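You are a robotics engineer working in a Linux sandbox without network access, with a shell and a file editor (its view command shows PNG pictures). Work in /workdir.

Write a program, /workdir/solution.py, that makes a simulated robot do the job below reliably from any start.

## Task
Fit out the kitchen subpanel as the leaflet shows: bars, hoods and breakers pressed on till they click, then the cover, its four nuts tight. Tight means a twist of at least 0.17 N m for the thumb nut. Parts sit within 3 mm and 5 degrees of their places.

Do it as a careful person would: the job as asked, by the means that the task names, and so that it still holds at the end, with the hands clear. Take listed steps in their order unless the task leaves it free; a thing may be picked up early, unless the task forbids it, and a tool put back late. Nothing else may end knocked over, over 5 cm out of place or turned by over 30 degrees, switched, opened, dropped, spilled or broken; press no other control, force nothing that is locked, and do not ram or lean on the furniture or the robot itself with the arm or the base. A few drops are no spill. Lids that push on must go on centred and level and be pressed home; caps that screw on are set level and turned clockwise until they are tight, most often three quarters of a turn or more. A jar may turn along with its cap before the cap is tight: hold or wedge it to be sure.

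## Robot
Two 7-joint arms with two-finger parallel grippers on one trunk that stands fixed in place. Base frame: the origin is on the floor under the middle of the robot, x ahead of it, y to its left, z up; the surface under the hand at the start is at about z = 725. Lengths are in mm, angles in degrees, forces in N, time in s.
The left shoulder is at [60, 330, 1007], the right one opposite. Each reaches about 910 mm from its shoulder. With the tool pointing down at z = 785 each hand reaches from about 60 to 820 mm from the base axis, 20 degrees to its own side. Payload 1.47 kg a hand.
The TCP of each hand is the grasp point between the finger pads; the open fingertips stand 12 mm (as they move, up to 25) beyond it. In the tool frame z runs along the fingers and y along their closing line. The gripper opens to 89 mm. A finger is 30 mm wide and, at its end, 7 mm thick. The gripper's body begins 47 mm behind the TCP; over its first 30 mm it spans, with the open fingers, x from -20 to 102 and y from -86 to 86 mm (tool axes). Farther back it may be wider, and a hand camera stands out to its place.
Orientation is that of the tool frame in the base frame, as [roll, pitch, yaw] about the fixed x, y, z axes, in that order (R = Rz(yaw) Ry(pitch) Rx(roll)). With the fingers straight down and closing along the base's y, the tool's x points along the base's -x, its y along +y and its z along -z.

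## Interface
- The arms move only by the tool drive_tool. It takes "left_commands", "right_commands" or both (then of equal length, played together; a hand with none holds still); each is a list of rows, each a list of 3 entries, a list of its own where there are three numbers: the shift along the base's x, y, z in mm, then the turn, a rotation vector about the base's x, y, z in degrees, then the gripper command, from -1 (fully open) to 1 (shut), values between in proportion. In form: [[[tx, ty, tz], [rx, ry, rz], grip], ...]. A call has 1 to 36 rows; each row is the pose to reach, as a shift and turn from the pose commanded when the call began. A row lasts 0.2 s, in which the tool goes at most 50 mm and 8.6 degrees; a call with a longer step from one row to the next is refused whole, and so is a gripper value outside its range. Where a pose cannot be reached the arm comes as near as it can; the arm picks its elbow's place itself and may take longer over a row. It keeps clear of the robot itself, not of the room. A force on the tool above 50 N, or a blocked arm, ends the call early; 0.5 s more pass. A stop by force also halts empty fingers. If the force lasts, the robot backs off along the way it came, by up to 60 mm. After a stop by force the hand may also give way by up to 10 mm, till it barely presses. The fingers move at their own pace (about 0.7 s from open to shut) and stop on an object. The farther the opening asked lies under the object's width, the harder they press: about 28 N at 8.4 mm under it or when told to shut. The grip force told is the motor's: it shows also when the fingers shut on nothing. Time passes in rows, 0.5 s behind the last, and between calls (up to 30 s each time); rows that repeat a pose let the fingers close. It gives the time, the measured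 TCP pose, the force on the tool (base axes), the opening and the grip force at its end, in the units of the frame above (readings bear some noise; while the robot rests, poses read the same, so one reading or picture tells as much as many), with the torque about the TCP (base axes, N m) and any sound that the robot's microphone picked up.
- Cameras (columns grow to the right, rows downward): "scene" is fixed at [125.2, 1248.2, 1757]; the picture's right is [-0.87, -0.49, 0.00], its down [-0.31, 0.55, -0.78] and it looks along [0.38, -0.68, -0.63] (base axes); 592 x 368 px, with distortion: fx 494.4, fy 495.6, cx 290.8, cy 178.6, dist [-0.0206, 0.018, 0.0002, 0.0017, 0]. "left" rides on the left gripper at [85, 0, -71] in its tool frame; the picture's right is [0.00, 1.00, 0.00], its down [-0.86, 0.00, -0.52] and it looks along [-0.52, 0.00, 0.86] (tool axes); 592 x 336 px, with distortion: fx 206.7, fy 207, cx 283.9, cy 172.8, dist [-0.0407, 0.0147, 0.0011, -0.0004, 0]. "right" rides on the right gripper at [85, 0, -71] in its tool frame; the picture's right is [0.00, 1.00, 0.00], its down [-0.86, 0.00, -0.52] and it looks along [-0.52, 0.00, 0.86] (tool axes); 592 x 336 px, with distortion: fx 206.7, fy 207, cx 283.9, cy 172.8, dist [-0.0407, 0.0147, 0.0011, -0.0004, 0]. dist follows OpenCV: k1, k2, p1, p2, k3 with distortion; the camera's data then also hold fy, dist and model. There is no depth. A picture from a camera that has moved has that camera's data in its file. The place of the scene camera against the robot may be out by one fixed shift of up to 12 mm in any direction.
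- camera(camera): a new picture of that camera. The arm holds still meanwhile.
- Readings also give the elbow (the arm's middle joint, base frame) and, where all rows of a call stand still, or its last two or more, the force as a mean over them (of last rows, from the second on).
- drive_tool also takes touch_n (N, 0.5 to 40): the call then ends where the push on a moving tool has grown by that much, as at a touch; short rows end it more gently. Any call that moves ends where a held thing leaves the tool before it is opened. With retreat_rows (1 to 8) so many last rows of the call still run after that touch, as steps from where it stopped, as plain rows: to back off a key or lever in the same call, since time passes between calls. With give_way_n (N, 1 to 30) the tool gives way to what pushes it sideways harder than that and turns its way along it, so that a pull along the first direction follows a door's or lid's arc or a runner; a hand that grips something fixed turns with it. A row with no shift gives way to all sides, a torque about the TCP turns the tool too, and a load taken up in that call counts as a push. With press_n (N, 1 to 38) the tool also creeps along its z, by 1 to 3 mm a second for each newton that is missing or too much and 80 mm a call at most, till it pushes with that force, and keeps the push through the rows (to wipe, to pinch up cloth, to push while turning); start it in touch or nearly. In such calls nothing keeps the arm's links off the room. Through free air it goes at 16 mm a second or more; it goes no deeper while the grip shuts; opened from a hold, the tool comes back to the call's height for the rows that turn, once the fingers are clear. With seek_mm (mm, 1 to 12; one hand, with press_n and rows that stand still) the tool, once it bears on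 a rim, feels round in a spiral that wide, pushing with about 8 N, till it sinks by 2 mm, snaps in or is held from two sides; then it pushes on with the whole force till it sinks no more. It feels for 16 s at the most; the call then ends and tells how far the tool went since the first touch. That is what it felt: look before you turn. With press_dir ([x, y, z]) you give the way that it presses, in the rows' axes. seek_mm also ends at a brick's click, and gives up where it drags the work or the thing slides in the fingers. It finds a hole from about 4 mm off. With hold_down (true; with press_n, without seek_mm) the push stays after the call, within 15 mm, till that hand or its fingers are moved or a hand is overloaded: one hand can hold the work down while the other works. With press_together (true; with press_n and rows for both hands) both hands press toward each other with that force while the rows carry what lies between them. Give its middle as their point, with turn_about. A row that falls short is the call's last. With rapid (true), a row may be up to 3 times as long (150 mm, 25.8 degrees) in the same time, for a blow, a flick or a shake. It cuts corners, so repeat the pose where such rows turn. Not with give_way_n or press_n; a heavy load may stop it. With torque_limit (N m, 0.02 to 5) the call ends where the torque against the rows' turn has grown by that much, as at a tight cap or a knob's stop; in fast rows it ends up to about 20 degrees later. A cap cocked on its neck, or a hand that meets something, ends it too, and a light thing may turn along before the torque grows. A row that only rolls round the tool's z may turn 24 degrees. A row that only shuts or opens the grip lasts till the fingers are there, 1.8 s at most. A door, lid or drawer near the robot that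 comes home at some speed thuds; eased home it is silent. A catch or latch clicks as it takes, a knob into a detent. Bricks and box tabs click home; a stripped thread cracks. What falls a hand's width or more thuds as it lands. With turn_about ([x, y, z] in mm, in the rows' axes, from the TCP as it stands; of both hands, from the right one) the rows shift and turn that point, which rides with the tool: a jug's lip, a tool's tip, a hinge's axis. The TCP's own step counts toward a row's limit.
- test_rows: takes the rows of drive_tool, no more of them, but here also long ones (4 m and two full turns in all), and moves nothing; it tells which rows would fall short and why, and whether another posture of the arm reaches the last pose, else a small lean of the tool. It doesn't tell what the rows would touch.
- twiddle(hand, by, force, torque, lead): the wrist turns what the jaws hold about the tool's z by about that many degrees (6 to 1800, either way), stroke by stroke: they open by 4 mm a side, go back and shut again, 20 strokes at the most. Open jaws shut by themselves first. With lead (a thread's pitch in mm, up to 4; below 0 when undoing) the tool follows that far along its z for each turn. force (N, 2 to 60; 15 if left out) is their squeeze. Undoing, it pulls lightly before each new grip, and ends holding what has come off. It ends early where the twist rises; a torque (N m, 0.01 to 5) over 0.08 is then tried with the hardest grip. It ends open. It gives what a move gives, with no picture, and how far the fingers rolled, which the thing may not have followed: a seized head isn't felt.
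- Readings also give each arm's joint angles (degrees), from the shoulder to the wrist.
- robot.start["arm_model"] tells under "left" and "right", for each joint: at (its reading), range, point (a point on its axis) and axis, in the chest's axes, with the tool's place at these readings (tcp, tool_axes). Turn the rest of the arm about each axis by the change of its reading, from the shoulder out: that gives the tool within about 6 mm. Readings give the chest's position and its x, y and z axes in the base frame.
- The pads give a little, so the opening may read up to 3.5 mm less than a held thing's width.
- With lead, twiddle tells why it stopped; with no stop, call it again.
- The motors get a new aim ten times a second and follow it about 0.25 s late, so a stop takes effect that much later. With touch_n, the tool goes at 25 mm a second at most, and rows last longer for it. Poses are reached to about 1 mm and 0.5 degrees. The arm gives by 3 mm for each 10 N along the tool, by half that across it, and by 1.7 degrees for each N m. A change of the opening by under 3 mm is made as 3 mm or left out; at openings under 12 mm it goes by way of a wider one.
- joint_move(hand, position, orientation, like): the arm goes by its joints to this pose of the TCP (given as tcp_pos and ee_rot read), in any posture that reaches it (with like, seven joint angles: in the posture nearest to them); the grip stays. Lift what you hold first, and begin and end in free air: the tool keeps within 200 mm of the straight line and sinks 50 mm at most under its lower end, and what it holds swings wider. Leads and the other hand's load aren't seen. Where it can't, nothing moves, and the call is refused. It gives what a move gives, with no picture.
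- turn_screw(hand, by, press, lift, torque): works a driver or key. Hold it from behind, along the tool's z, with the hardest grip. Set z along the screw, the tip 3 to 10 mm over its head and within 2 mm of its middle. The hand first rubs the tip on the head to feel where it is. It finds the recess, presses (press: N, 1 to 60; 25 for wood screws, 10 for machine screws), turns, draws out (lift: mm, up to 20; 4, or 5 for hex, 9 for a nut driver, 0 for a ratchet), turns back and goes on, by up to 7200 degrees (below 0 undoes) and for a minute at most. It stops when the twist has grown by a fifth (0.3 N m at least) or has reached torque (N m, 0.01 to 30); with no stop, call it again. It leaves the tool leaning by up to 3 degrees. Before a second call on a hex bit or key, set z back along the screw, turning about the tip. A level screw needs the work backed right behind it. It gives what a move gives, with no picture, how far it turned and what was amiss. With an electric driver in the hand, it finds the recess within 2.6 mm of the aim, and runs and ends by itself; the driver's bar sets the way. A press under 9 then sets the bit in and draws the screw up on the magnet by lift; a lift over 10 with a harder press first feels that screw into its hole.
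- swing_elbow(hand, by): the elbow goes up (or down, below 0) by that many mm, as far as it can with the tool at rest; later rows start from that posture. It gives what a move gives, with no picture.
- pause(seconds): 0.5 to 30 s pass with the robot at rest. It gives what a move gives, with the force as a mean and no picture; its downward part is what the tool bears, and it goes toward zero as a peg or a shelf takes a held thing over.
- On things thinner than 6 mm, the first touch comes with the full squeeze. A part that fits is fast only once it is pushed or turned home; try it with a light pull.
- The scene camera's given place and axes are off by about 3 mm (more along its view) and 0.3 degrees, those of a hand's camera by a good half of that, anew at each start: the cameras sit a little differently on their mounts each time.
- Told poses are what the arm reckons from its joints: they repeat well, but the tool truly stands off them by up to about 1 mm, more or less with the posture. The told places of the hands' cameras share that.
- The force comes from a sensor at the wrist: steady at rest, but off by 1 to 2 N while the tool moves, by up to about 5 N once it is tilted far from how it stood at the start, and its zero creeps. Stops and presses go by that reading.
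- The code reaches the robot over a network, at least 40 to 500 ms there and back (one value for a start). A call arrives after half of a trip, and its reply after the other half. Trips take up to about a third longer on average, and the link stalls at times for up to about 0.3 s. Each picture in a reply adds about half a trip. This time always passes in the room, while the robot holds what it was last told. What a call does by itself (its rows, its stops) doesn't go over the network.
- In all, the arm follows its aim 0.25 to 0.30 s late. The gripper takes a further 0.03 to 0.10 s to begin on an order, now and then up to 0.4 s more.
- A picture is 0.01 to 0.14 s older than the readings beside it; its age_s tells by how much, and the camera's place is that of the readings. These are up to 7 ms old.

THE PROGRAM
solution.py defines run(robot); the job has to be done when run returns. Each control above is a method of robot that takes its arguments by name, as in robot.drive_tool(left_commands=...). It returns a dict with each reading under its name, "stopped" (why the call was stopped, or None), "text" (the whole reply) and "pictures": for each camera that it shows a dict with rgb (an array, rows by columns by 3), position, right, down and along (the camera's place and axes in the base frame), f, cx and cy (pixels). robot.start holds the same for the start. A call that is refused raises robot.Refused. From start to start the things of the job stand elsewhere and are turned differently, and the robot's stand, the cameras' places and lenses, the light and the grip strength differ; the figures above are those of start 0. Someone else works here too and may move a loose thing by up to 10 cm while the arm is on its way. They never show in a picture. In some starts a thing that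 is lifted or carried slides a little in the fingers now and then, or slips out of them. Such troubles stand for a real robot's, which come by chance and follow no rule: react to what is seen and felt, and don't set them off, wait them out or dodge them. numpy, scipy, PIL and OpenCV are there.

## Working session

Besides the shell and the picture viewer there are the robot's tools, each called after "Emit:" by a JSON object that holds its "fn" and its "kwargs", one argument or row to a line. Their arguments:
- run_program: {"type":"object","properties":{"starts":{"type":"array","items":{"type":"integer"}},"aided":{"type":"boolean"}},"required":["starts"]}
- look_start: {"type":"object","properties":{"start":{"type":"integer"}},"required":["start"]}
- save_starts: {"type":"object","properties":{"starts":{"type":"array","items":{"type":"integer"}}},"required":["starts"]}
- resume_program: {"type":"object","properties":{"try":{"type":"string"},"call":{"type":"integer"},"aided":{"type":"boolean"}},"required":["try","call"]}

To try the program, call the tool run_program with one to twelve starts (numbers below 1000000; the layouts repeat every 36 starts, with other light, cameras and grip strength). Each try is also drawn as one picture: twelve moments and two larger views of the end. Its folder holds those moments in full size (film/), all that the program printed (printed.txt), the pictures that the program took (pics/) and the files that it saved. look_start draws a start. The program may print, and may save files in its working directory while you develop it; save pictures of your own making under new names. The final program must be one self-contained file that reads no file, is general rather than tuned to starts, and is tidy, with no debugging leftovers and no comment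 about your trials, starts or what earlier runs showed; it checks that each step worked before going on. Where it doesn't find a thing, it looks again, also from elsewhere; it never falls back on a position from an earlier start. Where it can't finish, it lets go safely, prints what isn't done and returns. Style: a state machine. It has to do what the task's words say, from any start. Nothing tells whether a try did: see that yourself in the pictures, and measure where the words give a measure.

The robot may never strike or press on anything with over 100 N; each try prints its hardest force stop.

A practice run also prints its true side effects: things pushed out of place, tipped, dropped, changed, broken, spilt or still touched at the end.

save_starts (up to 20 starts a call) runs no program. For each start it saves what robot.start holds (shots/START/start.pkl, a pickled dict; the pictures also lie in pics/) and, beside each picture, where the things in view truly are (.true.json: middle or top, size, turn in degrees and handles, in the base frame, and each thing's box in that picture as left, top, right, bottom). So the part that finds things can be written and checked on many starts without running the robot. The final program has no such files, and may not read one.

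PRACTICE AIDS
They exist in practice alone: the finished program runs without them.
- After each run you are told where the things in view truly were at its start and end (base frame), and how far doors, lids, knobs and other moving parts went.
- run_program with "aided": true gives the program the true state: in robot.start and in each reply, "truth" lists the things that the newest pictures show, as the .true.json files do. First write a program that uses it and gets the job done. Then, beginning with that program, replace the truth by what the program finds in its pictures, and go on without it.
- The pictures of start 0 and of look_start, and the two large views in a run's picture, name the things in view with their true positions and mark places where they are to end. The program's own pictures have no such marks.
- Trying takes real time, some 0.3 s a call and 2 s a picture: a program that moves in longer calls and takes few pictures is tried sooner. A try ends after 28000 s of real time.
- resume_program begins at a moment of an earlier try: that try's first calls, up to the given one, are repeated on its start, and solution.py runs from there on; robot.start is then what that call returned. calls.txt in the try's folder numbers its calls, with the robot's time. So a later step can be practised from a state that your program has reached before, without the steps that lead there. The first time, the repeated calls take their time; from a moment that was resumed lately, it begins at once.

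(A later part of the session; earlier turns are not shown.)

```bash
cd /workdir; cat src/p1.py src/p2.py
```

```text
"""Fits out the kitchen subpanel as its leaflet shows.

Both hand cameras survey the bench and every thing is matched with a model of its shape. A state
machine then works through the leaflet: bars, hoods, breakers, cover, nuts. Parts that lie on their
side are righted by passing them from hand to hand, and the enclosure is pulled nearer where a seat
is out of reach. Lengths are in mm, angles in degrees, forces in N; poses are 4 x 4 matrices.
"""
import itertools
from dataclasses import dataclass, replace
from functools import cached_property

import cv2
import numpy as np
from scipy.spatial.transform import Rotation

BENCH = 725.0
WORK_AREA = np.array([[380.0, -520.0], [960.0, 880.0]])
HANDS = ("left", "right")
FULLY_OPEN = 88.8
X, Y, Z = np.eye(3)
inverse = np.linalg.inv
norm = np.linalg.norm


# ---------------------------------------------------------------- geometry

def frame(turn=(0, 0, 0), at=(0, 0, 0)):
    """Poses from rotation vectors and positions; both may be stacks."""
    turn, at = np.broadcast_arrays(np.asarray(turn, float), np.asarray(at, float))
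    pose = np.tile(np.eye(4), turn.shape[:-1] + (1, 1))
    matrices = Rotation.from_rotvec(turn.reshape(-1, 3).copy(), degrees=True).as_matrix()
    pose[..., :3, :3] = matrices.reshape(turn.shape + (3,))
    pose[..., :3, 3] = at
    return pose


def shift(at):
    return frame(at=at)


def raised(pose, height):
    return shift(np.multiply.outer(height, Z)) @ pose


def backed(tool, distance):
    return tool @ shift(np.multiply.outer(distance, -Z))


def spin(angle):
    return frame(np.multiply.outer(angle, Z))


def from_axes(x, z, at):
    pose = shift(at)
    pose[..., :3, :3] = np.stack(np.broadcast_arrays(x, np.cross(z, x), z), -1)
    return pose


def apply(pose, points):
    return np.asarray(points, float) @ pose[:3, :3].T + pose[:3, 3]


def turn_of(pose):
    return Rotation.from_matrix(pose[..., :3, :3]).as_rotvec(degrees=True)


def tilt_of(tool):
    """How far a tool leans from pointing straight down."""
    return np.degrees(np.arccos(np.clip(-tool[..., 2, 2], -1, 1)))


def unit(vector):
    return vector / np.maximum(norm(vector, axis=-1, keepdims=True), 1e-9)


def heading(vector):
    return np.degrees(np.arctan2(vector[..., 1], vector[..., 0]))


def wrap(angle):
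    return (angle + 180) % 360 - 180


def ramp(value, zero, one):
    return np.clip((value - zero) / (one - zero), 0, 1)


def grid(*ranges):
    return np.stack(np.meshgrid(*ranges, indexing="ij"), -1).reshape(-1, len(ranges)).astype(float)


def steps(reach, step):
    return np.arange(-(reach // step), reach // step + 1) * step


class Boxes:
    """A set of oriented boxes, for collisions and lines of sight."""

    CORNERS = grid((-1, 1), (-1, 1), (-1, 1))

    def __init__(self, poses=(), halves=()):
        self.poses = np.reshape(poses, (-1, 4, 4))
        self.halves = np.reshape(halves, (-1, 3))

    @classmethod
    def spanning(cls, spans):
        spans = np.array(spans, float)
        return cls(shift(spans.mean(2)), np.ptp(spans, axis=2) / 2)

    def __add__(self, other):
        return Boxes(np.concatenate([self.poses, other.poses]), np.concatenate([self.halves, other.halves]))

    def at(self, pose):
        return Boxes(pose @ self.poses, self.halves)

    def grown(self, margin):
        return Boxes(self.poses, np.maximum(self.halves + margin, 0))

    def corners(self):
        offsets = (self.CORNERS * self.halves[:, None]) @ self.poses[:, :3, :3].swapaxes(1, 2)
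        return offsets + self.poses[:, None, :3, 3]

    def lowest(self, poses):
        """Height of the lowest corner for each of the poses."""
        return (poses[..., 2, :3] @ self.corners().reshape(-1, 3).T).min(-1) + poses[..., 2, 3]

    def hide(self, eye, points):
        """Which of the points lie behind a box, seen from the eye."""
        local = inverse(self.poses).astype(np.float32)
        start = local[:, :3, :3] @ points.T.astype(np.float32) + local[:, :3, 3:]
        ray = (local[:, :3, :3] @ eye + local[:, :3, 3]).astype(np.float32)[..., None] - start
        ray[ray == 0] = 1e-6
        half = self.halves.astype(np.float32)[..., None]
        first, second = (-half - start) / ray, (half - start) / ray
        enter, leave = np.minimum(first, second).max(1), np.maximum(first, second).min(1)
        return ((leave > enter) & (leave > 0) & (enter < 1)).any(0)

    def gap(self, poses, other, enough=25.0, hopeless=-np.inf):
        """Distance to the other boxes for each of the poses, by separating axes; negative in a collision.

        Beyond the last two bounds it is not worked out exactly.
        """
        poses = np.reshape(poses, (-1, 4, 4))
        result = np.full(len(poses), float(enough))
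        into = inverse(other.poses)
        for box, half in zip(self.poses, self.halves):
            index = np.flatnonzero(result > hopeless)
            placed = poses[index] @ box
            centres = np.einsum("bij,nj->nbi", into[:, :3], placed[:, :, 3])
            n, b = np.nonzero((np.abs(centres) - other.halves).max(2) < norm(half) + enough)
            axes = (into[b, :3, :3] @ placed[n, :3, :3]).swapaxes(1, 2)
            fixed = np.broadcast_to(np.eye(3), axes.shape)
            lines = np.concatenate([axes, fixed, np.cross(axes[:, :, None], fixed[:, None]).reshape(-1, 9, 3)], 1)
            apart = (np.abs(lines @ centres[n, b, :, None]) - np.abs(lines) @ other.halves[b, :, None])[..., 0]
            apart -= np.abs(lines @ axes.swapaxes(1, 2)) @ half
            length = norm(lines, axis=2)
            np.minimum.at(result, index[n], np.where(length > 0.05, apart / (length + 1e-9), -np.inf).max(1))
        return result


def fingertip(opening):
    """How far the fingertips stand beyond the TCP."""
    return np.sqrt(55 ** 2 - (opening / 2 - 9) ** 2) - 30


def gripper(opening, wide=None):
    """The hand's boxes in the tool frame; with `wide`, all that it sweeps as it opens that far."""
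    wide = opening if wide is None else min(wide, FULLY_OPEN)
    inner, outer, tip, back = opening / 2, wide / 2, fingertip(opening), fingertip(wide)
    spans = [((-26, 26), (-50, 50), (-85, -47)), ((-38, 38), (-51, 51), (-150, -85)),
             ((-57, -38), (-22, 22), (-133, -84)), ((70, 106), (-16, 16), (-97, -59)),
             ((30, 80), (-8, 8), (-128, -82)), ((-50, 50), (-50, 50), (-200, -150)),
             ((-100, 100), (-100, 100), (-300, -205))]
    for side in (1, -1):
        spans += [((-15, 15), (side * inner, side * (outer + 7.5)), (back - 40, tip)),
                  ((-12, 12), (side * (inner + 7), side * (outer + 13)), (back - 40, tip - 11)),
                  ((-18, 18), (side * (inner + 2), side * (outer + 22)), (-50, tip - 37)),
                  ((-12, 12), (side * (inner + 2), side * min(outer + 43, 87)), (-85, tip - 54))]
    return Boxes.spanning(spans[::-1])


# ---------------------------------------------------------------- the things of the job

COLOURS = ("black", "grey", "dull", "metal", "green", "yellow", "brass", "blue", "red", "wood")
UPRIGHT, UPSIDE_DOWN = (0, 0, 0), (180, 0, 0)
X_DOWN, X_UP, Y_UP, Y_DOWN = (0, 90, 0), (0, -90, 0), (90, 0, 0), (-90, 0, 0)


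@dataclass
class Solid:
    """A box or an upright cylinder. `edges` tells which of its edges show well: all, upper, top or none."""
    x: tuple
    y: tuple
    z: tuple
    colour: str = None
    edges: str = "all"
    weight: float = 1.0
    round: bool = False

    @property
    def span(self):
        return np.sort(np.array([self.x, self.y, self.z], float))

    @property
    def flat(self):
        return np.ptp(self.z) < 0.5

    def holds(self, points):
        low, high = self.span.T
        inside = ((points > low) & (points < high)).all(1)
        if self.round:
            inside &= norm(points[:, :2] - (low + high)[:2] / 2, axis=1) < (high - low)[0] / 2
        return inside


@dataclass
class Pinch:
    """Two faces to hold a thing by: their axis, their places on it, and points to aim the fingertips at.

    lean: how far the hand may lean while it fits the thing, if the pinch serves for that.
    """
    axis: int
    span: tuple
    aims: list
    lean: float = -1


@dataclass
class Grasp:
    """The tool's pose in a thing's frame, and the thing's width between the fingers."""
    pose: np.ndarray
    width: float
    cost: float = 0.0
    fits: bool = False


def about(middle, half):
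    return middle - half, middle + half


def peg(x, y, radius, z, colour=None, edges="top", weight=1.0):
    return Solid(about(x, radius), about(y, radius), z, colour, edges, weight, True)


def cells(low, high, step):
    count = max(1, round((high - low) / step))
    return low + (np.arange(count) + 0.5) * (high - low) / count


class Shape:
    """A model of solids with its origin in the middle of its foot.

    rests: the turns in which it can lie; symmetry: how often it repeats round its z; colour: its main
    colour; push: the height at which fingertips press it home, and their opening; match: the share
    of its area that has to show the right colour.
    """

    DIRECTIONS = np.stack([np.cos(2.39996 * np.arange(120)), np.sin(2.39996 * np.arange(120)), np.zeros(120)], 1)
    DIRECTIONS[:, 2] = np.tan(np.arcsin(cells(-1, 1, 2 / 120)))
    DIRECTIONS /= norm(DIRECTIONS, axis=1)[:, None]

    def __init__(self, name, colour, solids, step, rests=(UPRIGHT,), symmetry=1, pinches=(), push=None, match=0.65):
        self.name, self.colour, self.solids, self.step = name, colour, solids, step
        self.symmetry, self.pinches, self.push, self.match = symmetry, pinches, push, match
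        bodies = [solid for solid in solids if not solid.flat]
        self.boxes = Boxes.spanning([solid.span for solid in bodies])
        self.tints = [COLOURS.index(solid.colour or "metal") for solid in bodies]
        slimming = [np.ptp(solid.x) * 0.11 * solid.round * (X + Y) + 0.15 for solid in bodies]
        self.cores = self.boxes.grown(-np.array(slimming))
        spans = np.array([solid.span for solid in solids if solid.colour])
        self.bounds = Boxes.spanning([np.stack([spans[..., 0].min(0), spans[..., 1].max(0)], 1)])
        self.middle = self.bounds.poses[0, :3, 3]
        self.radius = norm(self.bounds.halves)
        self.rests = frame(rests) @ shift(-self.middle)
        self.rests[:, 2, 3] += BENCH - self.bounds.lowest(self.rests)
        self.turns = spin(np.arange(symmetry) * 360 / symmetry)

    def holds(self, points):
        return np.any([solid.holds(points) for solid in self.solids], 0)

    def settled(self, pose):
        """The pose with the shape resting on the bench."""
        rests = (self.rests[:, None] @ self.turns).reshape(-1, 4, 4)
        rest = rests[(rests[:, 2, :3] @ pose[2, :3]).argmax()]
        turn = pose @ inverse(rest)
        angle = heading(turn[:2, 0] + turn[1::-1, 1] * (1, -1))
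        return frame(angle * Z, apply(pose, self.middle) * (X + Y)) @ rest

    def joined(self, part, at):
        """This shape with a part fitted at a place."""
        solids = [replace(solid, x=at[0] + solid.span[0], y=at[1] + solid.span[1], z=at[2] + solid.span[2])
                  for solid in part.solids]
        return Shape(self.name, part.colour if part.radius > 100 else self.colour, self.solids + solids, self.step)

    @cached_property
    def grasps(self):
        """The ways to hold it, from all sides of each pinch."""
        grasps = []
        for pinch in self.pinches:
            width, across = np.ptp(pinch.span), np.eye(3)[pinch.axis]
            first = from_axes(np.cross(across, np.roll(across, 1)), np.roll(across, 1), (0, 0, 0))
            turns = frame(np.multiply.outer(np.arange(0, 360, 15), across)) @ first
            poses = np.array([shift(aim + across * (np.mean(pinch.span) - across @ aim)) @ backed(turns @ spin(flip), back)
                              for aim in pinch.aims for flip in (0, 180)
                              for back in fingertip(width) - np.array([-4, 0, 4, 7])]).reshape(-1, 4, 4)
            pads = [grid(steps(14, 2), [side * (width / 2 - 1.5)], fingertip(width) - np.arange(1.5, 32, 2))
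                    for side in (1, -1)]
            for pose in poses[gripper(width + 3, width + 14).gap(poses, self.boxes) > 1.2]:
                touching = [pad[self.holds(apply(pose, pad))] for pad in pads]
                area = 4 * min(map(len, touching))
                if area >= 48:
                    lever = norm((apply(inverse(pose), self.middle) - touching[0].mean(0))[[0, 2]])
                    cost = 250 / area + lever / 25 + abs(touching[0][:, 0].mean()) / 10
                    grasps.append(Grasp(pose, width, cost, tilt_of(pose) < pinch.lean + 0.5))
        return grasps

    @cached_property
    def skin(self):
        """Samples of the surface: points, normals, colours, and their area as seen from each direction."""
        rows = []
        for solid in filter(lambda solid: solid.colour, self.solids):
            span = solid.span
            size = np.ptp(span, axis=1)
            step = min(self.step, np.sort(size)[1] / 2) if solid.weight > 1 else self.step
            tail = solid.weight, COLOURS.index(solid.colour)
            for axis, side in itertools.product(range(3), (0, 1)):
                if (solid.flat and (axis, side) != (2, 1)) or (solid.round and axis < 2):
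                    continue
                points = grid(*[span[k, side:side + 1] if k == axis else cells(*span[k], step) for k in range(3)])
                normal, area = np.eye(3)[axis] * (2 * side - 1), size.prod() / size[axis] / len(points)
                rows += [(*point, *normal, area, *tail) for point in points[solid.holds(points - 0.01 * normal)]]
            if solid.round and not solid.flat:
                wall = grid(cells(0, 2 * np.pi, 2 * step / size[0]), cells(*span[2], step))
                for angle, z in wall:
                    normal = np.array([np.cos(angle), np.sin(angle), 0])
                    point = span.mean(1) * (X + Y) + normal * size[0] / 2 + z * Z
                    rows.append((*point, *normal, np.pi * size[0] * size[2] / len(wall), *tail))
        rows = np.array(rows, np.float32)
        rows = rows[~self.holds(rows[:, :3] + 0.05 * rows[:, 3:6])]
        points, normals = rows[:, :3], rows[:, 3:6]
        visible = np.array([~self.cores.hide(1e4 * direction, points) | (normals @ direction < 0.15)
                            for direction in self.DIRECTIONS])
        return points, normals, rows[:, 8], visible * rows[:, 6] * rows[:, 7]

    @cached_property
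    def edges(self):
        """Samples of the edges: points and directions."""
        points, directions, step = [], [], self.step / 2
        for solid in filter(lambda solid: solid.edges != "none", self.solids):
            span = solid.span
            if solid.round:
                radius = np.ptp(solid.x) / 2
                angle = cells(0, 2 * np.pi, min(0.5, step / radius))
                out = np.stack([np.cos(angle), np.sin(angle), 0 * angle], 1)
                for z in span[2] if solid.edges == "all" else span[2, 1:]:
                    points.append(span.mean(1) * (X + Y) + radius * out + z * Z)
                    directions.append(np.cross(Z, out))
                continue
            for axis, ends in itertools.product(range(3), itertools.product((0, 1), (0, 1))):
                across = [k for k in range(3) if k != axis]
                top = axis < 2 and ends[1]
                wanted = top or solid.edges == "all" or (solid.edges == "upper" and axis == 2)
                if not wanted or (solid.flat and not top) or np.ptp(span[axis]) < 4:
                    continue
                line = np.tile(cells(span[axis, 0] + 0.7, span[axis, 1] - 0.7, step)[:, None], 3)
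                line[:, across] = span[across, ends]
                probes = Boxes.CORNERS[::2, :2] @ np.eye(3)[across] * 0.3
                line = line[solid.flat | (sum(self.holds(line + probe) for probe in probes) % 2 == 1)]
                points.append(line)
                directions.append(np.tile(np.eye(3)[axis], (len(line), 1)))
        return np.concatenate(points), np.concatenate(directions)

    @cached_property
    def edges_seen(self):
        """Which samples of the edges show from each direction."""
        return np.array([~self.cores.hide(1e4 * direction, self.edges[0]) for direction in self.DIRECTIONS])


def breaker(name, colour, width, controls):
    side = about(0, width / 2)
    solids = [Solid(side, (-38, 38), (0, 46), colour), Solid(side, (-22, 22), (46, 58), colour), *controls]
    pinches = [Pinch(1, (-22, 22), [(x, 0, 52) for x in (0, -5, 5)], 30), Pinch(1, (-38, 38), [(0, 0, 14), (0, 0, 28)]),
               Pinch(0, side, [(0, 0, 34)]), Pinch(2, (0, 46), [(0, -40, 0), (0, 40, 0)])]
    return Shape(name, colour, solids, 6, (UPRIGHT, X_UP, X_DOWN, Y_UP, Y_DOWN), 1, pinches, (46, 54))


def bar(name, colour, length, screws):
    half = length / 2
    solids = [Solid((-half, half), (-9, 9), (0, 14), colour), Solid((4 - half, half - 4), (-5, 5), (14, 21), "metal")]
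    solids += [peg(x, 0, 2.9, (21, 22)) for x in cells(5 - half, half - 5, (length - 10) / screws)]
    solids += [Solid((6 - half, half - 6), (-4, 4), (21, 21.3), None, "none")]
    middle, ends = [(x, 0, 7) for x in (0, -12, 12)], [(x, 0, 7) for x in (8 - half, half - 8)]
    pinches = [Pinch(1, (-9, 9), middle, 15), Pinch(1, (-9, 9), ends), Pinch(1, (-5, 5), [(0, 0, 15.5)], 0),
               Pinch(2, (0, 22), middle[:1] + ends)] + [Pinch(0, (-half, half), [(0, 0, 7)])] * (length < 76)
    return Shape(name, colour, solids, 4, (UPRIGHT, Y_UP), 2, pinches, (22, 0), 0.45)


def enclosure():
    solids = [Solid((-157.3, 157.3), (-102.3, 102.3), (0, 3), "black", "none"),
              Solid((-130, 128), (-80, 10), (3, 15.5), "black", "none"),
              Solid((-100, 125), (-23, -3), (15.5, 17), "red", "none", 3)]
    for side in (1, -1):
        solids += [Solid((-160, 160), (side * 102.3, side * 105), (0, 65), "dull", "upper"),
                   Solid((side * 157.3, side * 160), (-102.3, 102.3), (0, 65), "dull", "upper")]
    for x, y in STUDS:
        a, b = np.sign([x, y])
        solids += [Solid((a * 130, a * 157.3), (b * 74.5, b * 102.3), (62, 65), "grey", "top"), peg(x, y, 3, (65, 77.5))]
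    for x, y in LUGS:
        solids += [Solid(about(x, 11), about(y, 11), (3, 35.5), "black", "none"),
                   Solid(about(x, 8), about(y, 8), (35.5, 50.5), "grey", "top")]
    for x, half, pins in POSTS:
        solids += [Solid(about(x, half), about(53, 9), (3, 34), "black", "top"),
                   peg(x - pins, 53, 3, (34, 43)), peg(x + pins, 53, 3, (34, 43))]
    solids += [Solid((-77.9, 125.3), about(y, 2.4), (3, 26), "dull", "top") for y in (7.7, -77.7)]
    solids += [Solid(about(slot(k), 0.8), about(-12.5, 8), (17, 31), "red", "top") for k in range(1, 9)]
    return Shape("enclosure", "black", solids, 12)


def cover():
    solids = [Solid((-160, 160), y, (0, 2), "grey", "top") for y in ((-105, -58.5), (-11.4, 105))]
    solids += [Solid(x, (-58.5, -11.4), (0, 2), "grey", "top") for x in ((-160, -79.6), (126.8, 160))]
    solids += [Solid((-35, 35), (4.1, 18.1), (2, 28), "black", "none", 2), Solid((-75, 75), (60, 80), (2, 2.2))]
    solids += [peg(x, y, 3.6, (2, 2.1)) for x, y in STUDS]
    pinches = [Pinch(1, (4.1, 18.1), [(0, 0, 10)], 15), Pinch(0, (-35, 35), [(0, 11.1, 10)], 15)]
    return Shape("cover", "grey", solids, 12, pinches=pinches)


def slot(number):
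    return -65.0 + 25.4 * (number - 1)


STUDS = [(-143, -88), (143, 88), (143, -88), (-143, 88)]
LUGS = [(-116, -11), (-116, -59)]
POSTS = [(-55, 50, 35), (65, 36, 22)]
LABEL = Solid((-9, 9), (-20, -11), (58, 58.2), "grey", "top", 2)
ENCLOSURE, COVER = enclosure(), cover()
LEAFLET = Shape("leaflet", "grey", [Solid((-211, 211), (0, 3), (0, 302), "grey"),
                                    Solid((-211, 211), (3, 150), (0, 302), None, "none")], 16, [(-30, 0, 0)])
NEUTRAL_BAR, GROUND_BAR = bar("neutral bar", "grey", 100, 8), bar("ground bar", "green", 72, 6)
SINGLE = breaker("single breaker", "black", 24.7, [Solid((-6, 6), (-9, -1), (58, 67), "blue", "all", 4), LABEL])
DOUBLE = breaker("double breaker", "black", 50.1, [Solid((-19, 19), (-9, -1), (58, 67), "red", "all", 4), LABEL])
GROUND_FAULT = breaker("ground fault breaker", "grey", 24.7, [
    Solid((-6, 6), (-9, -1), (58, 67), "black", "all", 4), Solid((-6.5, 6.5), (8, 17), (58, 60.5), "yellow", "top", 4)])
HOOD = Shape("hood", "yellow", [Solid((-11.5, 11.5), (-11.5, 11.5), (0, 19), "yellow")], 4, (UPRIGHT, X_UP, UPSIDE_DOWN), 4,
             [Pinch(1, (-11.5, 11.5), [(x, 0, 10) for x in (0, -7, 7)], 15), Pinch(1, (-11.5, 11.5), grid([0, -7, 7], [0], [3, 16])),
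              Pinch(2, (0, 19), [(0, 0, 0)])], (19, 0))
NUT = Shape("nut", "brass", [peg(0, 0, 12, (6, 16), "brass", "all"), peg(0, 0, 7, (0, 6), "brass", "none"),
                             peg(0, 0, 3.2, (16, 16.1))], 3, (UPRIGHT, X_UP, UPSIDE_DOWN), 12,
            [Pinch(1, (-12, 12), [(0, 0, 11)], 0), Pinch(1, (-12, 12), grid([-10, -3.5, 3.5, 10], [0], [6, 10, 16])),
             Pinch(2, (0, 16), [(0, 0, 0)])])

# The leaflet's steps: each part with the place of its foot in the enclosure.
STEPS = [
    [(NEUTRAL_BAR, (POSTS[0][0], 53, 34)), (GROUND_BAR, (POSTS[1][0], 53, 34))],
    [(HOOD, (x, y, 35.5)) for x, y in LUGS],
    [(DOUBLE, (slot(1.5), -35, 16))],
    [(GROUND_FAULT, (slot(k), -35, 16)) for k in (3, 6)],
    [(SINGLE, (slot(k), -35, 16)) for k in (4, 5, 7, 8)],
    [(COVER, (0, 0, 63.5))],
    [(NUT, (x, y, 65.5)) for x, y in STUDS],
]


@dataclass(eq=False)
class Thing:
    """A thing of the job, with its pose while that is known. It is astray if it has fallen onto other things."""
    shape: Shape
    pose: np.ndarray = None
    astray: bool = False

    @property
    def middle(self):
        return apply(self.pose, self.shape.middle)

    @property
    def rests(self):
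        """The poses in which to put it down. A stray is only turned a little toward the nearest rest."""
        if not self.astray:
            return self.shape.rests
        turn = turn_of(self.shape.settled(self.pose) @ inverse(self.pose))
        pose = frame([unit(turn) * min(norm(turn), 30)]) @ shift(-self.middle) @ self.pose
        return raised(pose, BENCH - self.shape.bounds.lowest(pose))


def boxes_of(things, kind="boxes"):
    return sum((getattr(thing.shape, kind).at(thing.pose) for thing in things if thing.pose is not None), Boxes())
```

```bash
cd /workdir; cat src/p3.py src/p4.py
```

```text
# ---------------------------------------------------------------- seeing

CELL = 3.0
CELLS = np.stack(np.meshgrid(*[np.arange(*span, CELL) for span in WORK_AREA.T], BENCH, indexing="ij"), -1)[:, :, 0]
LYING = (5, 5, 1, 0.05, 0.05, 5)


def sample(image, pixels):
    pixels = np.ascontiguousarray(pixels, np.float32)
    return cv2.remap(image, pixels, None, cv2.INTER_LINEAR)


class View:
    """One picture, freed of distortion. `wood` is the bench's warmth of colour in this camera, if known."""

    def __init__(self, picture, offset, hands, wood=None):
        lens = np.array([[picture["f"], 0, picture["cx"]], [0, picture["fy"], picture["cy"]], [0, 0, 1]])
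        axes = Rotation.from_matrix(np.array([picture["right"], picture["down"], picture["along"]]).T).as_matrix()
        self.size = picture["rgb"].shape[1::-1]
        maps = cv2.initUndistortRectifyMap(lens, np.array(picture["dist"]), None, lens, self.size, cv2.CV_32FC1)
        rgb = cv2.remap(picture["rgb"].astype(np.float32), *maps, cv2.INTER_CUBIC, borderMode=cv2.BORDER_REPLICATE)
        self.rgb = cv2.GaussianBlur(np.maximum(rgb, 0), (0, 0), 0.7)
        self.eye = np.array(picture["position"]) + offset
        self.matrix = lens @ np.c_[axes.T, -axes.T @ self.eye]
        self.hands, self.wood = hands, wood

    def project(self, points):
        """Pixels of the points; those behind the camera land outside the picture."""
        homogeneous = points @ self.matrix[:, :3].T + self.matrix[:, 3]
        depth = homogeneous[..., 2:]
        return np.where(depth > 5, homogeneous[..., :2] / np.maximum(depth, 5), -1e3)

    def shows(self, points, border=6):
        pixels = self.project(points)
        return ((pixels > border) & (pixels < np.subtract(self.size, border))).all(-1)

    def free_of(self, boxes):
        """A mask of the pixels that neither these boxes nor the hands cover."""
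        mask = np.ones(self.size[::-1], np.float32)
        for corners in (boxes.grown(1) + self.hands).corners():
            points = np.linspace(corners[:, None], corners[None], 5).reshape(-1, 3)
            points = points[points @ self.matrix[2, :3] + self.matrix[2, 3] > 20]
            if len(points) > 2:
                cv2.fillConvexPoly(mask, cv2.convexHull(self.project(points).round().astype(np.int32)), 0)
        return mask

    @cached_property
    def bench(self):
        """The colour of the bench, which sets the white balance and the exposure."""
        points = grid(np.arange(430, 950, 6), np.arange(-380, 720, 6), [BENCH])
        rgb = sample(self.rgb, self.project(points[self.shows(points)])[None, :30000])[0] + 5
        warmth = np.log(rgb[:, 0] / rgb[:, 2])
        wood = np.percentile(warmth, 80) if self.wood is None else self.wood
        return np.median(rgb[np.argsort(np.abs(warmth - wood))[:max(50, (np.abs(warmth - wood) < 0.12).sum())]], 0) - 5

    @cached_property
    def colours(self):
        """For each of COLOURS, how well each pixel fits it, from -1 to 1."""
        red, light, blue = np.log(self.rgb / self.bench + 0.04).transpose(2, 0, 1)
        red, blue = red - light, blue - light
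        cool, tinted = blue - red, ramp(red, -0.3, -0.45)
        dull = ramp(cool, 0.12, 0.32) * (1 - tinted)
        gold = ramp(blue, -0.12, -0.28) * ramp(red, -0.22, -0.1) * ramp(red, 0.45, 0.3)
        vivid = ramp(blue - 0.3 * light, -0.45, -0.7)
        fits = dict(black=ramp(light, -0.3, -0.55) * ramp(cool, 0.0, 0.2) * (1 - tinted),
                    grey=dull * ramp(light, -0.8, -0.45), dull=dull, metal=np.maximum(dull, ramp(light, 0.05, 0.25)),
                    green=ramp(red, -0.14, -0.3) * ramp(blue + 0.3 * red, 0.2, 0.05) * ramp(blue - red / 2, -0.12, 0.0),
                    yellow=gold * (0.55 + 0.45 * vivid), brass=gold * (1 - 0.45 * vivid),
                    blue=ramp(cool, 0.55, 0.8) * ramp(blue, 0.3, 0.45), red=ramp(red, 0.1, 0.35) * ramp(light, -0.1, -0.35),
                    wood=ramp(np.abs(cool + 0.02), 0.25, 0.15) * ramp(red, -0.2, -0.12))
        return 2 * np.stack([fits[colour] for colour in COLOURS]).astype(np.float32) - 1

    @cached_property
    def slopes(self):
        """The structure tensor of the picture, and a gain that evens out dark and light."""
        dx, dy = (cv2.Sobel(self.rgb, cv2.CV_32F, *order) / 8 for order in ((1, 0), (0, 1)))
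        gain = 7 / np.sqrt(cv2.GaussianBlur(self.rgb.mean(2), (0, 0), 2) + 12)
        return np.stack([(dx * dx).sum(2), 2 * (dx * dy).sum(2), (dy * dy).sum(2), gain], -1)

    def contrast(self, pixels, normals):
        """Strength of the picture's edges across the normals at pixels[..., n, :], and the gain there."""
        xx, xy, yy, gain = np.moveaxis(sample(self.slopes, pixels), -1, 0)
        x, y = normals.T.astype(np.float32)
        return np.sqrt(np.maximum(xx * x * x + xy * x * y + yy * y * y, 0)), gain


def varied(pose, pivot, axes, moves):
    """The pose after each of the moves: a shift along the axes and a turn about them through the pivot."""
    return frame(moves[..., 3:] @ axes.T, pivot + moves[..., :3] @ axes.T) @ shift(-pivot) @ pose


def level_moves(reach, step, angles):
    return grid(steps(reach, step), steps(reach, step), [0], [0], [0], angles)


class Matcher:
    """Finds poses in which a shape covers pixels of its own colours, leaving out what other things cover."""

    def __init__(self, views, others):
        self.views, self.others, self.maps = views, others, {}

    def evidence(self, view):
        if view not in self.maps:
            free = view.free_of(self.others)
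            free[[0, -1]] = free[:, [0, -1]] = 0
            self.maps[view] = np.stack(np.broadcast_arrays(view.colours * free, free), -1)
        return self.maps[view]

    def best_views(self, point, most=4):
        views = [view for view in self.views if view.shows(point, -20) and not view.hands.hide(view.eye, point[None])[0]]
        return sorted(views, key=lambda view: norm(view.eye - point))[:most] or self.views[-1:]

    def score(self, shape, poses, views):
        """For each pose: the area that fits less the area that doesn't, the area seen, and the whole area."""
        points, normals, colours, areas = shape.skin
        total = np.zeros((3, len(poses)))
        points4 = np.c_[points, np.ones(len(points), np.float32)].T
        for view in views:
            width, height = view.size
            eyes = np.einsum("nji,nj->ni", poses[:, :3, :3], view.eye - poses[:, :3, 3]).astype(np.float32)
            facing = np.maximum(eyes @ normals.T - (normals * points).sum(1), 0)
            facing /= np.sqrt((eyes ** 2).sum(1)[:, None] - 2 * eyes @ points.T + (points ** 2).sum(1))
            weights = facing * areas[((eyes - shape.middle) @ Shape.DIRECTIONS.T).argmax(1)]
            u, v, depth = ((view.matrix @ poses).astype(np.float32) @ points4).swapaxes(0, 1)
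            depth = np.maximum(depth, 5)
            found = cv2.remap(self.evidence(view).reshape(-1, width, 2), np.clip(u / depth, 0, width),
                              np.clip(v / depth, 0, height - 1) + colours * height, cv2.INTER_LINEAR)
            total += (weights * found[..., 0]).sum(1), (weights * found[..., 1]).sum(1), weights.sum(1)
        return total / len(views)

    def climb(self, shape, pose, views, step):
        for _ in range(12):
            moves = level_moves(step, step, steps(1, 1) * np.degrees(step / max(shape.radius, 25)))
            poses = varied(pose, apply(pose, shape.middle), np.eye(3), moves)
            best = self.score(shape, poses, views)[0].argmax()
            pose, step = poses[best], step if moves[best].any() else step / 2
            if step < 0.7:
                break
        return pose

    def guesses(self, shape, spot, views):
        """For each way of lying, the poses near a spot that fit the colours best."""
        step = max(shape.radius / 9, 3)
        for number, rest in enumerate(shape.rests):
            angles = np.arange(0, 360 / (1 if number else shape.symmetry), 15)
            poses = frame(np.multiply.outer(angles, Z), np.append(spot[:2], 0)) @ rest
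            poses = (shift(level_moves(step, step, [0])[:, None, :3]) @ poses).reshape(-1, 4, 4)
            gains = self.score(shape, poses, views)[0]
            first = poses[gains.argmax()]
            unlike = norm(turn_of(poses @ inverse(first)), axis=1) > 100
            yield self.climb(shape, first, views, step)
            if unlike.any():
                yield self.climb(shape, poses[unlike][gains[unlike].argmax()], views, step)

    def recognise(self, shape, spot):
        """The pose near a spot that fits colours and edges best, with its merit; (0, None) if none does."""
        views = self.best_views(np.append(spot[:2], BENCH + 15))
        poses = np.array(list(self.guesses(shape, spot, views)))
        gain, seen, whole = self.score(shape, poses, views)
        share, best = (gain + seen) / 2 / np.maximum(seen, 0.4 * whole), (0, None)
        promise = np.sqrt(whole) * (share - 0.35)
        for k in np.flatnonzero((share > shape.match) & (promise > 0.65 * promise.max())):
            pose, met = align(shape, poses[k], views, self.others.grown(-0.5), LYING)
            merit = promise[k] * met * (np.exp(2 * self.shading(pose, views)) if shape is HOOD else 1)
            if merit > best[0] and (met > 0.4 or shape is LEAFLET):
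                best = merit, shape.settled(pose)
        return best

    @staticmethod
    def shading(pose, views):
        """How well a hood in this pose has its open end dark and its closed end bright."""
        ends, normals = apply(pose, [0 * Z, 19 * Z]), np.outer((-1, 1), pose[:3, 2])
        fit = weight = 0
        for view in views:
            light = sample(view.rgb[..., 1], view.project(np.r_[ends, apply(pose, HOOD.skin[0] * 0.85 + Z)])[None])[0]
            darkness = 0.47 + 0.2 * normals[:, 2] - light[:2] / (np.percentile(light, 90) + 1)
            facing = ramp((unit(view.eye - ends) * normals).sum(1), 0.2, 0.6) * view.shows(ends)
            fit, weight = fit + facing @ (np.clip(darkness, -0.15, 0.15) * (1, -1)), weight + facing.sum()
        return fit / (weight + 0.3)

    def plan_view(self, colour, height):
        """A map of the work area, seen from above: how much of each cell at that height has the colour."""
        total = 0
        for view in self.views:
            points = CELLS + height * Z
            steepness = ramp(norm(points - view.eye, axis=2) / (view.eye[2] - BENCH), 2.4, 1.2)
            total += sample(self.evidence(view)[COLOURS.index(colour)], view.project(points)) * steepness[..., None]
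        return total.sum(2) / (2 * total[..., 1] + 0.2)

    @cached_property
    def on_bench(self):
        return (self.plan_view("wood", 0) > 0.5).mean(0) > 0.1

    def spots(self, shape, count):
        """Places on the bench where the shape's main colour gathers."""
        fits = self.plan_view(shape.colour, min(2 * shape.bounds.halves.min(), 25)) * self.on_bench
        blur = shape.radius / 3 / CELL
        fits = cv2.GaussianBlur(fits, (0, 0), blur) - cv2.GaussianBlur(fits, (0, 0), 4 * blur) * (shape.radius < 100)
        spots = []
        while len(spots) < count and fits.max() > 0.02:
            spots.append(CELLS.reshape(-1, 3)[fits.argmax()])
            fits[norm(CELLS - spots[-1], axis=2) < max(shape.radius * 0.8, 20)] = 0
        return spots


def align(model, pose, views, blockers, spread, axes=np.eye(3), tries=None):
    """Lays a model's edges on those in the views; gives the pose and the share of edges that were met.

    spread: how far the pose may be off, along and about the axes; tries: moves to compare first.
    """
    pivot, move, start, share = apply(pose, model.middle), np.zeros(6), pose, 0.0

    def visible(pose):
        points, directions = model.edges
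        points, directions = apply(pose, points), directions @ pose[:3, :3].T
        for view in views:
            along = view.project(points + directions) - view.project(points)
            index = np.flatnonzero(view.shows(points) & (norm(along, axis=1) > 0.25))
            index = index[~(blockers + view.hands + model.cores.at(pose)).hide(view.eye, points[index])]
            if len(index):
                yield view, index, along[index, ::-1] * (1, -1) / norm(along[index], axis=1)[:, None]

    if tries is not None:
        poses, merit = varied(pose, pivot, axes, tries), np.zeros(len(tries))
        for view, index, normals in visible(pose):
            points = model.edges[0][index] @ poses[:, :3, :3].swapaxes(1, 2) + poses[:, None, :3, 3]
            contrast = np.multiply(*view.contrast(view.project(points), normals))
            merit += (contrast / (contrast + 5)).sum(1)
        best = (merit * (1 - 0.02 * norm(tries / spread, axis=1))).argmax()
        move, start = tries[best], poses[best]
    for reach in (3, 2, 1.5, 1.5):
        rows, offsets = [], np.arange(-reach - 0.5, reach + 0.6, 0.5)
        for view, index, normals in visible(start):
            points = apply(start, model.edges[0][index])
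            pixels = view.project(points)
            along = normals[:, ::-1] * (1, -1)
            across = pixels + offsets[:, None, None] * normals
            profile, gain = np.mean([view.contrast(across + k * along, normals) for k in (-1, 0, 1)], 0)
            profile *= gain.mean(0)
            before, middle, after = profile[:-2], profile[1:-1], profile[2:]
            merit = ((middle >= before) & (middle > after)) * np.sqrt(middle) * np.exp(-(offsets[1:-1, None] / reach) ** 2)
            peak = merit.argmax(0), np.arange(len(index))
            bend = np.minimum(before[peak] - 2 * middle[peak] + after[peak], -1e-6)
            error = offsets[1:-1][peak[0]] + np.clip((before[peak] - after[peak]) / bend, -1, 1) / 4
            pull = np.stack([((view.project(points + axis / 10) - pixels) * normals).sum(1) * 10 for axis in np.eye(3)], 1)
            jacobian = np.c_[pull @ axes, np.radians(np.cross(points - apply(start, model.middle), pull) @ axes)]
            rows.append(np.c_[jacobian, error, ramp(middle[peak], 1.5, 8) * (merit[peak] > 0)])
        if not rows:
            return pose, 0.0
        rows, change, prior = np.concatenate(rows), np.zeros(6), 1 / np.square(spread)
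        jacobian, error, trust = rows[:, :6], rows[:, 6], rows[:, 7]
        for _ in range(4):
            weights = trust / (1 + ((jacobian @ change - error) / (reach / 4)) ** 2) / 1.5
            change = np.linalg.solve(jacobian.T @ (jacobian * weights[:, None]) + np.diag(prior),
                                     jacobian.T @ (weights * error) - prior * move)
        move = move + change
        start = varied(pose, pivot, axes, move)
        share = np.mean((np.abs(jacobian @ change - error) < 0.7) * ramp(trust, 0, 0.3))
    return start, share


def detect(missing, known, views):
    """Gives a pose to those of the missing things that the views show beside the known ones."""
    large = [thing for thing in missing if thing.shape.radius > 100]
< truncated lines 265-348 >
...ts[((points[:, :2] > WORK_AREA[0]) & (points[:, :2] < WORK_AREA[1])).all(1)]
    votes = np.zeros(len(points))
    for backdrop, fits in zip(backdrops, maps) if len(points) else ():
        pixels, seen = backdrop.project(shift(points[:30000]), [0 * Z])
        near = ramp(norm(points - backdrop.view.eye, axis=1), 400, 200)
        votes += near * (sample(cv2.GaussianBlur(np.maximum(fits, -0.3), (0, 0), size / 3), pixels) * seen)[:, 0]
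    spots = []
    while len(spots) < 3 and votes.max(initial=0) > 0.25:
        spots.append(points[votes.argmax()])
        votes[norm(points - spots[-1], axis=1) < max(2 * size, 25)] = 0
    return spots


def find_stray(shape, backdrops, obstacles):
    """The likeliest pose of a part that fell onto other things and lies there at any angle, with its merit."""
    random, best = np.random.default_rng(0), (0, None)
    points, _, colours, _ = shape.skin
    colours = np.where(colours == COLOURS.index("metal"), COLOURS.index("grey"), colours)
    for colour in set(colours.astype(int)) - {COLOURS.index("black")}:
        patch = points[colours == colour]
        size = norm(patch.std(0))
        for spot in stray_spots(backdrops, COLOURS[colour], size):
            near = [backdrop for backdrop in backdrops if backdrop.project(shift([spot]), [0 * Z])[1].all()]
            near = sorted(near, key=lambda backdrop: norm(backdrop.view.eye - spot))[:5]

            def merits(poses, blur):
                flat = poses.reshape(-1, 4, 4)
                merit = sum(backdrop.merit(shape, flat, blur) for backdrop in near) / (len(near) + 1)
                merit -= ramp(shape.bounds.lowest(flat), BENCH, BENCH - 20)
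                if blur < 1:
                    merit -= ramp(shape.boxes.gap(flat, obstacles, 1), 0, -15) + ((flat[:, 2] @ [*shape.middle, 1]) - spot[2]) / 60
                return merit.reshape(poses.shape[:-2])

            turns = Rotation.random(4000, random).as_rotvec(degrees=True) * (0.06 if shape is COVER else 1)
            poses = frame(turns, spot + random.normal(0, size / 4, (4000, 3))) @ spin(random.uniform(0, 360, 4000))
            poses = poses @ shift(-patch.mean(0))
            poses = poses[np.argsort(-merits(poses, 3))]
            stages = [(60, 3, 20), (20, 3, 10)] * (shape is COVER) + [(100, 3, 5), (40, 1.5, 2.5), (10, 0.5, 1.5), (3, 0.5, 0.8)]
            for count, blur, reach in stages:
                poses = poses[:count]
                for _ in range(5):
                    moves = random.normal(0, reach, (len(poses), 1200 // len(poses), 6)) * np.repeat([0.6, 40 / shape.radius], 3)
                    moves[:, 0] = 0
                    tries = poses[:, None] @ frame(moves[..., 3:], shape.middle + moves[..., :3]) @ shift(-shape.middle)
                    merit = merits(tries, blur)
                    poses, merit = tries[np.arange(len(poses)), merit.argmax(1)], merit.max(1)
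                merit -= ramp(shape.boxes.gap(poses, obstacles, 1), -3, -15) / 2
                poses, merit = poses[np.argsort(-merit)], merit.max()
            best = max(best, (merit, poses[0]), key=lambda entry: entry[0])
    return best


class OpenFingers:
    """The outline of the open fingers in the tool frame, which shows where a hand's camera truly sits."""

    LINES = np.array([[(15, 46.3, 10.15), (15, 50.3, 10.15)], [(10, 44.4, 10.15), (-10, 44.4, 10.15)],
                      [(-14.27, 44.4, 4.5), (-14.27, 44.4, -21.5)], [(15, 52.05, 8.5), (15, 52.05, -0.5)],
                      [(15, 52.56, -5.5), (15, 53.11, -20.5)]])
    LINES = np.concatenate([LINES, LINES * (1, -1, 1)])
    WAYS = LINES[:, 1] - LINES[:, 0]
    edges = np.linspace(LINES[:, 0], LINES[:, 1], 8).reshape(-1, 3), np.tile(WAYS / norm(WAYS, axis=1)[:, None], (8, 1))
    middle, cores = np.zeros(3), Boxes()

    @classmethod
    def camera_offset(cls, picture, tool):
        tries = grid(steps(5, 1), steps(4, 1), steps(5, 1), [0], [0], [0])
        view = View(picture, np.zeros(3), Boxes())
        pose, _ = align(cls, tool, [view], Boxes(), (3, 3, 3, 0.01, 0.01, 0.01), tool[:3, :3], tries)
        return (inverse(pose) @ tool)[:3, 3]


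# ---------------------------------------------------------------- the hands

CARRY_HEIGHT = BENCH + 96
PLAY = 12


class Setback(Exception):
    """A step did not work: the hands withdraw and the bench is surveyed anew."""


def upright_tool(at, camera_side=0.0, lean=0.0):
    """The tool pointing down with its camera toward a heading, and leaning toward the camera."""
    return shift(at) @ spin(camera_side) @ frame((180, 0, 0)) @ frame((0, lean, 0))


def subdivided(poses, step=40.0, turn=7.5):
    """Poses along a path, after its first, that are no farther apart than a step and a turn."""
    poses = np.asarray(poses)
    turns = turn_of(poses[1:] @ inverse(poses[:-1]))
    shifts = np.diff(poses[:, :3, 3], axis=0)
    lengths = np.maximum(norm(shifts, axis=1) / step, norm(turns, axis=1) / turn) + 1e-6
    marks = np.append(0, lengths.cumsum())
    along = np.interp(np.linspace(0, marks[-1], int(marks[-1]) + 2)[1:], marks, np.arange(len(marks)))
    index = np.minimum(along.astype(int), len(turns) - 1)
    part = (along - index)[:, None]
    result = frame(turns[index] * part) @ poses[index]
    result[:, :3, 3] = poses[index, :3, 3] + shifts[index] * part
    return result


class Hand:
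    """One arm with its gripper and camera. Both hands share the robot's latest readings."""

    def __init__(self, robot, name, readings):
        self.robot, self.name, self.readings = robot, name, readings
        self.side = 1 if name == "left" else -1
        self.shoulder = np.add(readings["chest position"], (60, self.side * 330, 0))
        self.home = upright_tool((400, 40 + self.side * 540, 940))
        self.other = self.load = self.grasp = self.wood = None
        self.command, self.clicks, self.offset = -1.0, 0, np.zeros(3)

    def reading(self, name):
        return np.array(self.readings[f"{self.name}_{name}"], float)

    @property
    def pose(self):
        pose = shift(self.reading("tcp_pos"))
        pose[:3, :3] = Rotation.from_euler("xyz", self.reading("ee_rot"), degrees=True).as_matrix()
        return pose

    @property
    def body(self):
        """The boxes of the hand and its load, in the tool frame."""
        load = self.load.shape.boxes.at(inverse(self.grasp.pose)) if self.load else Boxes()
        return gripper(self.reading("opening")) + load

    def call(self, control, **arguments):
        reply = getattr(self.robot, control)(**arguments)
        self.readings.update(reply)
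        heard = str(reply.get("heard"))
        self.clicks += heard.count("snap") + heard.count("click") - heard.count("pop")
        if self.load:
            self.load.pose = self.pose @ inverse(self.grasp.pose)
        return reply

    def hold(self, thing, grasp):
        self.load, self.grasp = thing, grasp
        thing.pose = self.pose @ inverse(grasp.pose)

    def holds(self, width):
        return -4.5 < self.reading("opening") - width < 3

    # The arm is reckoned as lying in the plane of its shoulder and the tool's axis.

    def outward(self, at, axis):
        line = at - self.shoulder
        return line - (line * axis).sum(-1, keepdims=True) * axis

    def roll(self, tools):
        outward = self.outward(tools[..., :3, 3], tools[..., :3, 2])
        return -heading(np.einsum("...i,...ij->...j", outward, tools[..., :3, :3]))

    def strain(self, tools):
        """How awkward the tool's poses are for the arm; infinite out of reach."""
        at, axis = tools[..., :3, 3], tools[..., :3, 2]
        across, along = norm(self.outward(at, axis), axis=-1), ((at - self.shoulder) * axis).sum(-1)
        wrist, roll, tilt = np.hypot(across - 76, along - 247), np.abs(self.roll(tools)), tilt_of(tools)
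        strain = 3 * ramp(wrist, 590, 636) ** 2 + 3 * ramp(wrist, 360, 260) ** 2 + 3 * ramp(across, 330, 170)
        strain += roll / 200 + 3 * ramp(roll + tilt / 2, 110, 165) + (tilt / 30) ** 2
        fine = (wrist < 636) & (wrist > 260) & (across > 170) & (roll + tilt / 2 < 165) & (tilt < 62)
        return np.where(fine, strain, np.inf)

    def between(self, start, goal):
        """Poses from one to the other, along which the wrist stays within its range."""
        part = np.linspace(0, 1, 25)[:, None]
        at, axis = ((1 - part) * start[:3, k] + part * goal[:3, k] for k in (3, 2))
        first = self.roll(start)
        if abs(first) > 140 and np.allclose(start, self.pose):
            wrist = -self.side * self.reading("joint angles")[6]
            first = wrist + wrap(first - wrist)
        axis = unit(axis)
        return from_axes(unit(self.outward(at, axis)), axis, at) @ spin(np.linspace(first, self.roll(goal), 25))

    def route(self, start, goal, obstacles):
        """A path that rises over the things on the bench and keeps off the obstacles, as a list of legs."""
        body, middle = self.body, (start[:3, 3] + goal[:3, 3]) / 2
        needed = min(15, body.gap([start, goal], obstacles).min() - 1)
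        for detour in (None, (500, middle[1], middle[2]), (470, self.side * 330, 900)):
            stops = [start, goal]
            if detour is not None:
                stops[1:1] = [self.moved(start, detour), self.moved(goal, detour)]
            path = np.concatenate([self.between(first, second) for first, second in zip(stops, stops[1:])])
            path = raised(path, np.maximum(CARRY_HEIGHT - body.lowest(path), 0))
            if body.gap(path, obstacles).min() > needed:
                legs = [[start, path[0]], path, [path[-1], goal]]
                return [leg for leg in legs if not np.allclose(leg[0], leg[-1], atol=1e-3) or leg is path]
        raise Setback(f"no free way for the {self.name} hand")

    def moved(self, tool, at):
        """The tool at another place, with the same roll and lean."""
        return from_axes(unit(self.outward(np.array(at), tool[:3, 2])), tool[:3, 2], at) @ spin(self.roll(tool))

    def rows(self, start, poses):
        rows, last = [], np.zeros(3)
        for pose, turn in zip(poses, turn_of(poses @ inverse(start))):
            last = min(turn, turn - 360 * unit(turn), key=lambda vector: norm(vector - last))
            rows.append([(pose[:3, 3] - start[:3, 3]).tolist(), last.tolist(), self.command])
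        return {f"{self.name}_commands": rows}

    def can_reach(self, *goals):
        """Whether the robot says that the tool can go to these poses, one after the other."""
        stops = [self.pose, *goals]
        path = np.concatenate([self.between(first, second)[3::3] for first, second in zip(stops, stops[1:])])
        return f"{self.name} hand would fall short" not in self.robot.test_rows(**self.rows(stops[0], path))

    def drive(self, poses, **options):
        """Follows the poses; tells why it was stopped, if it was."""
        start = self.pose
        for first in range(0, len(poses), 36):
            stopped = self.call("drive_tool", **self.rows(start, poses[first:first + 36]), **options)["stopped"]
            if stopped:
                return stopped
            start = poses[first:first + 36][-1]
        return None

    def follow(self, legs, step=40.0):
        """Moves through free air, with a rest at each corner and a short last step, on which the arm lands precisely."""
        goal = legs[-1][-1]
        poses = np.concatenate([[self.pose]] + [np.concatenate([subdivided(leg, step), leg[-1:]]) for leg in legs])[:-1]
        stopped = self.drive(np.concatenate([poses[1:-1], subdivided(poses[-2:], 6, 1.5)[-2:]]))
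        if stopped:
            raise Setback(stopped)
        self.check_arrival(goal, 15)

    def check_arrival(self, goal, slack):
        if norm(self.pose[:3, 3] - goal[:3, 3]) > slack or norm(turn_of(self.pose @ inverse(goal))) > 5:
            raise Setback(f"the {self.name} hand fell short")

    def unwind(self):
        """Takes the hand home by the arm's joints, into the plainest posture."""
        at = self.home[:3, 3]
        like = [-self.side * heading(at - self.shoulder), -15, 0, 130, 0, 60, -self.side * float(self.roll(self.home))]
        angles = Rotation.from_matrix(self.home[:3, :3]).as_euler("xyz", degrees=True)
        self.call("joint_move", hand=self.name, position=at.tolist(), orientation=angles.tolist(), like=like)

    def move(self, goal):
        self.follow([[self.pose, goal]], 25.0)

    def feel(self, *path, force=4.0):
        """Moves slowly along the path, up to a touch; tells whether there was one."""
        touched = bool(self.drive(subdivided([self.pose, *path], 4.8), touch_n=force))
        if not touched:
            self.check_arrival(path[-1], 5)
        return touched

    def stay(self, rows=1, **options):
        return self.drive(np.tile(self.pose, (rows, 1, 1)), **options)

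    def aim_fingers(self, opening):
        """Sets the opening that the fingers take on during the next move."""
        self.command = float(np.clip(1 - 2 * opening / FULLY_OPEN, -1, 1))

    def set_fingers(self, opening):
        self.aim_fingers(opening)
        self.stay()

    def let_go(self, play=PLAY):
        width, self.load = self.grasp.width, None
        self.set_fingers(width + play)

    def bear(self, force, rows=5, **options):
        """Presses straight down with a force, giving way sideways."""
        return self.stay(rows, press_n=force, press_dir=[0, 0, -1], **(options or {"give_way_n": 1}))

    def press(self, force, clicks):
        """Presses down until there have been that many clicks or up to the force, and eases off again."""
        for target in (12, 22, 30, 38):
            if self.clicks < clicks:
                self.bear(min(force, target))
        for _ in range(5):
            push = self.reading("contact_force")[2]
            if self.clicks >= clicks or push > force - 3:
                break
            self.drive(np.tile(raised(self.pose, -0.2 * (force - push) - 0.6), (2, 1, 1)))
        self.ease()

    def ease(self):
        """Lets a push on the work die away, slowly enough to give way sideways."""
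        for target in np.arange(min(self.reading("contact_force")[2] - 9, 38), 3, -9):
            self.bear(float(target), 2)
        self.bear(1.5, 4)

    def picture(self):
        return self.call("camera", camera=self.name)["pictures"][self.name]

    def view(self, picture, tool, hands):
        distance = (np.abs((inverse(hands.poses) @ np.append(picture["position"], 1))[:, :3]) - hands.halves).max(1)
        hands = Boxes(hands.poses[distance > 12], hands.halves[distance > 12])
        return View(picture, tool[:3, :3] @ self.offset, hands, self.wood)

    def shoot(self):
        """A picture, with the tool's pose and the boxes of both hands at that moment."""
        picture = self.picture()
        return picture, self.pose, sum((gripper(hand.reading("opening")).at(hand.pose) for hand in (self, self.other)), Boxes())

    def look(self):
        return self.view(*self.shoot())
```

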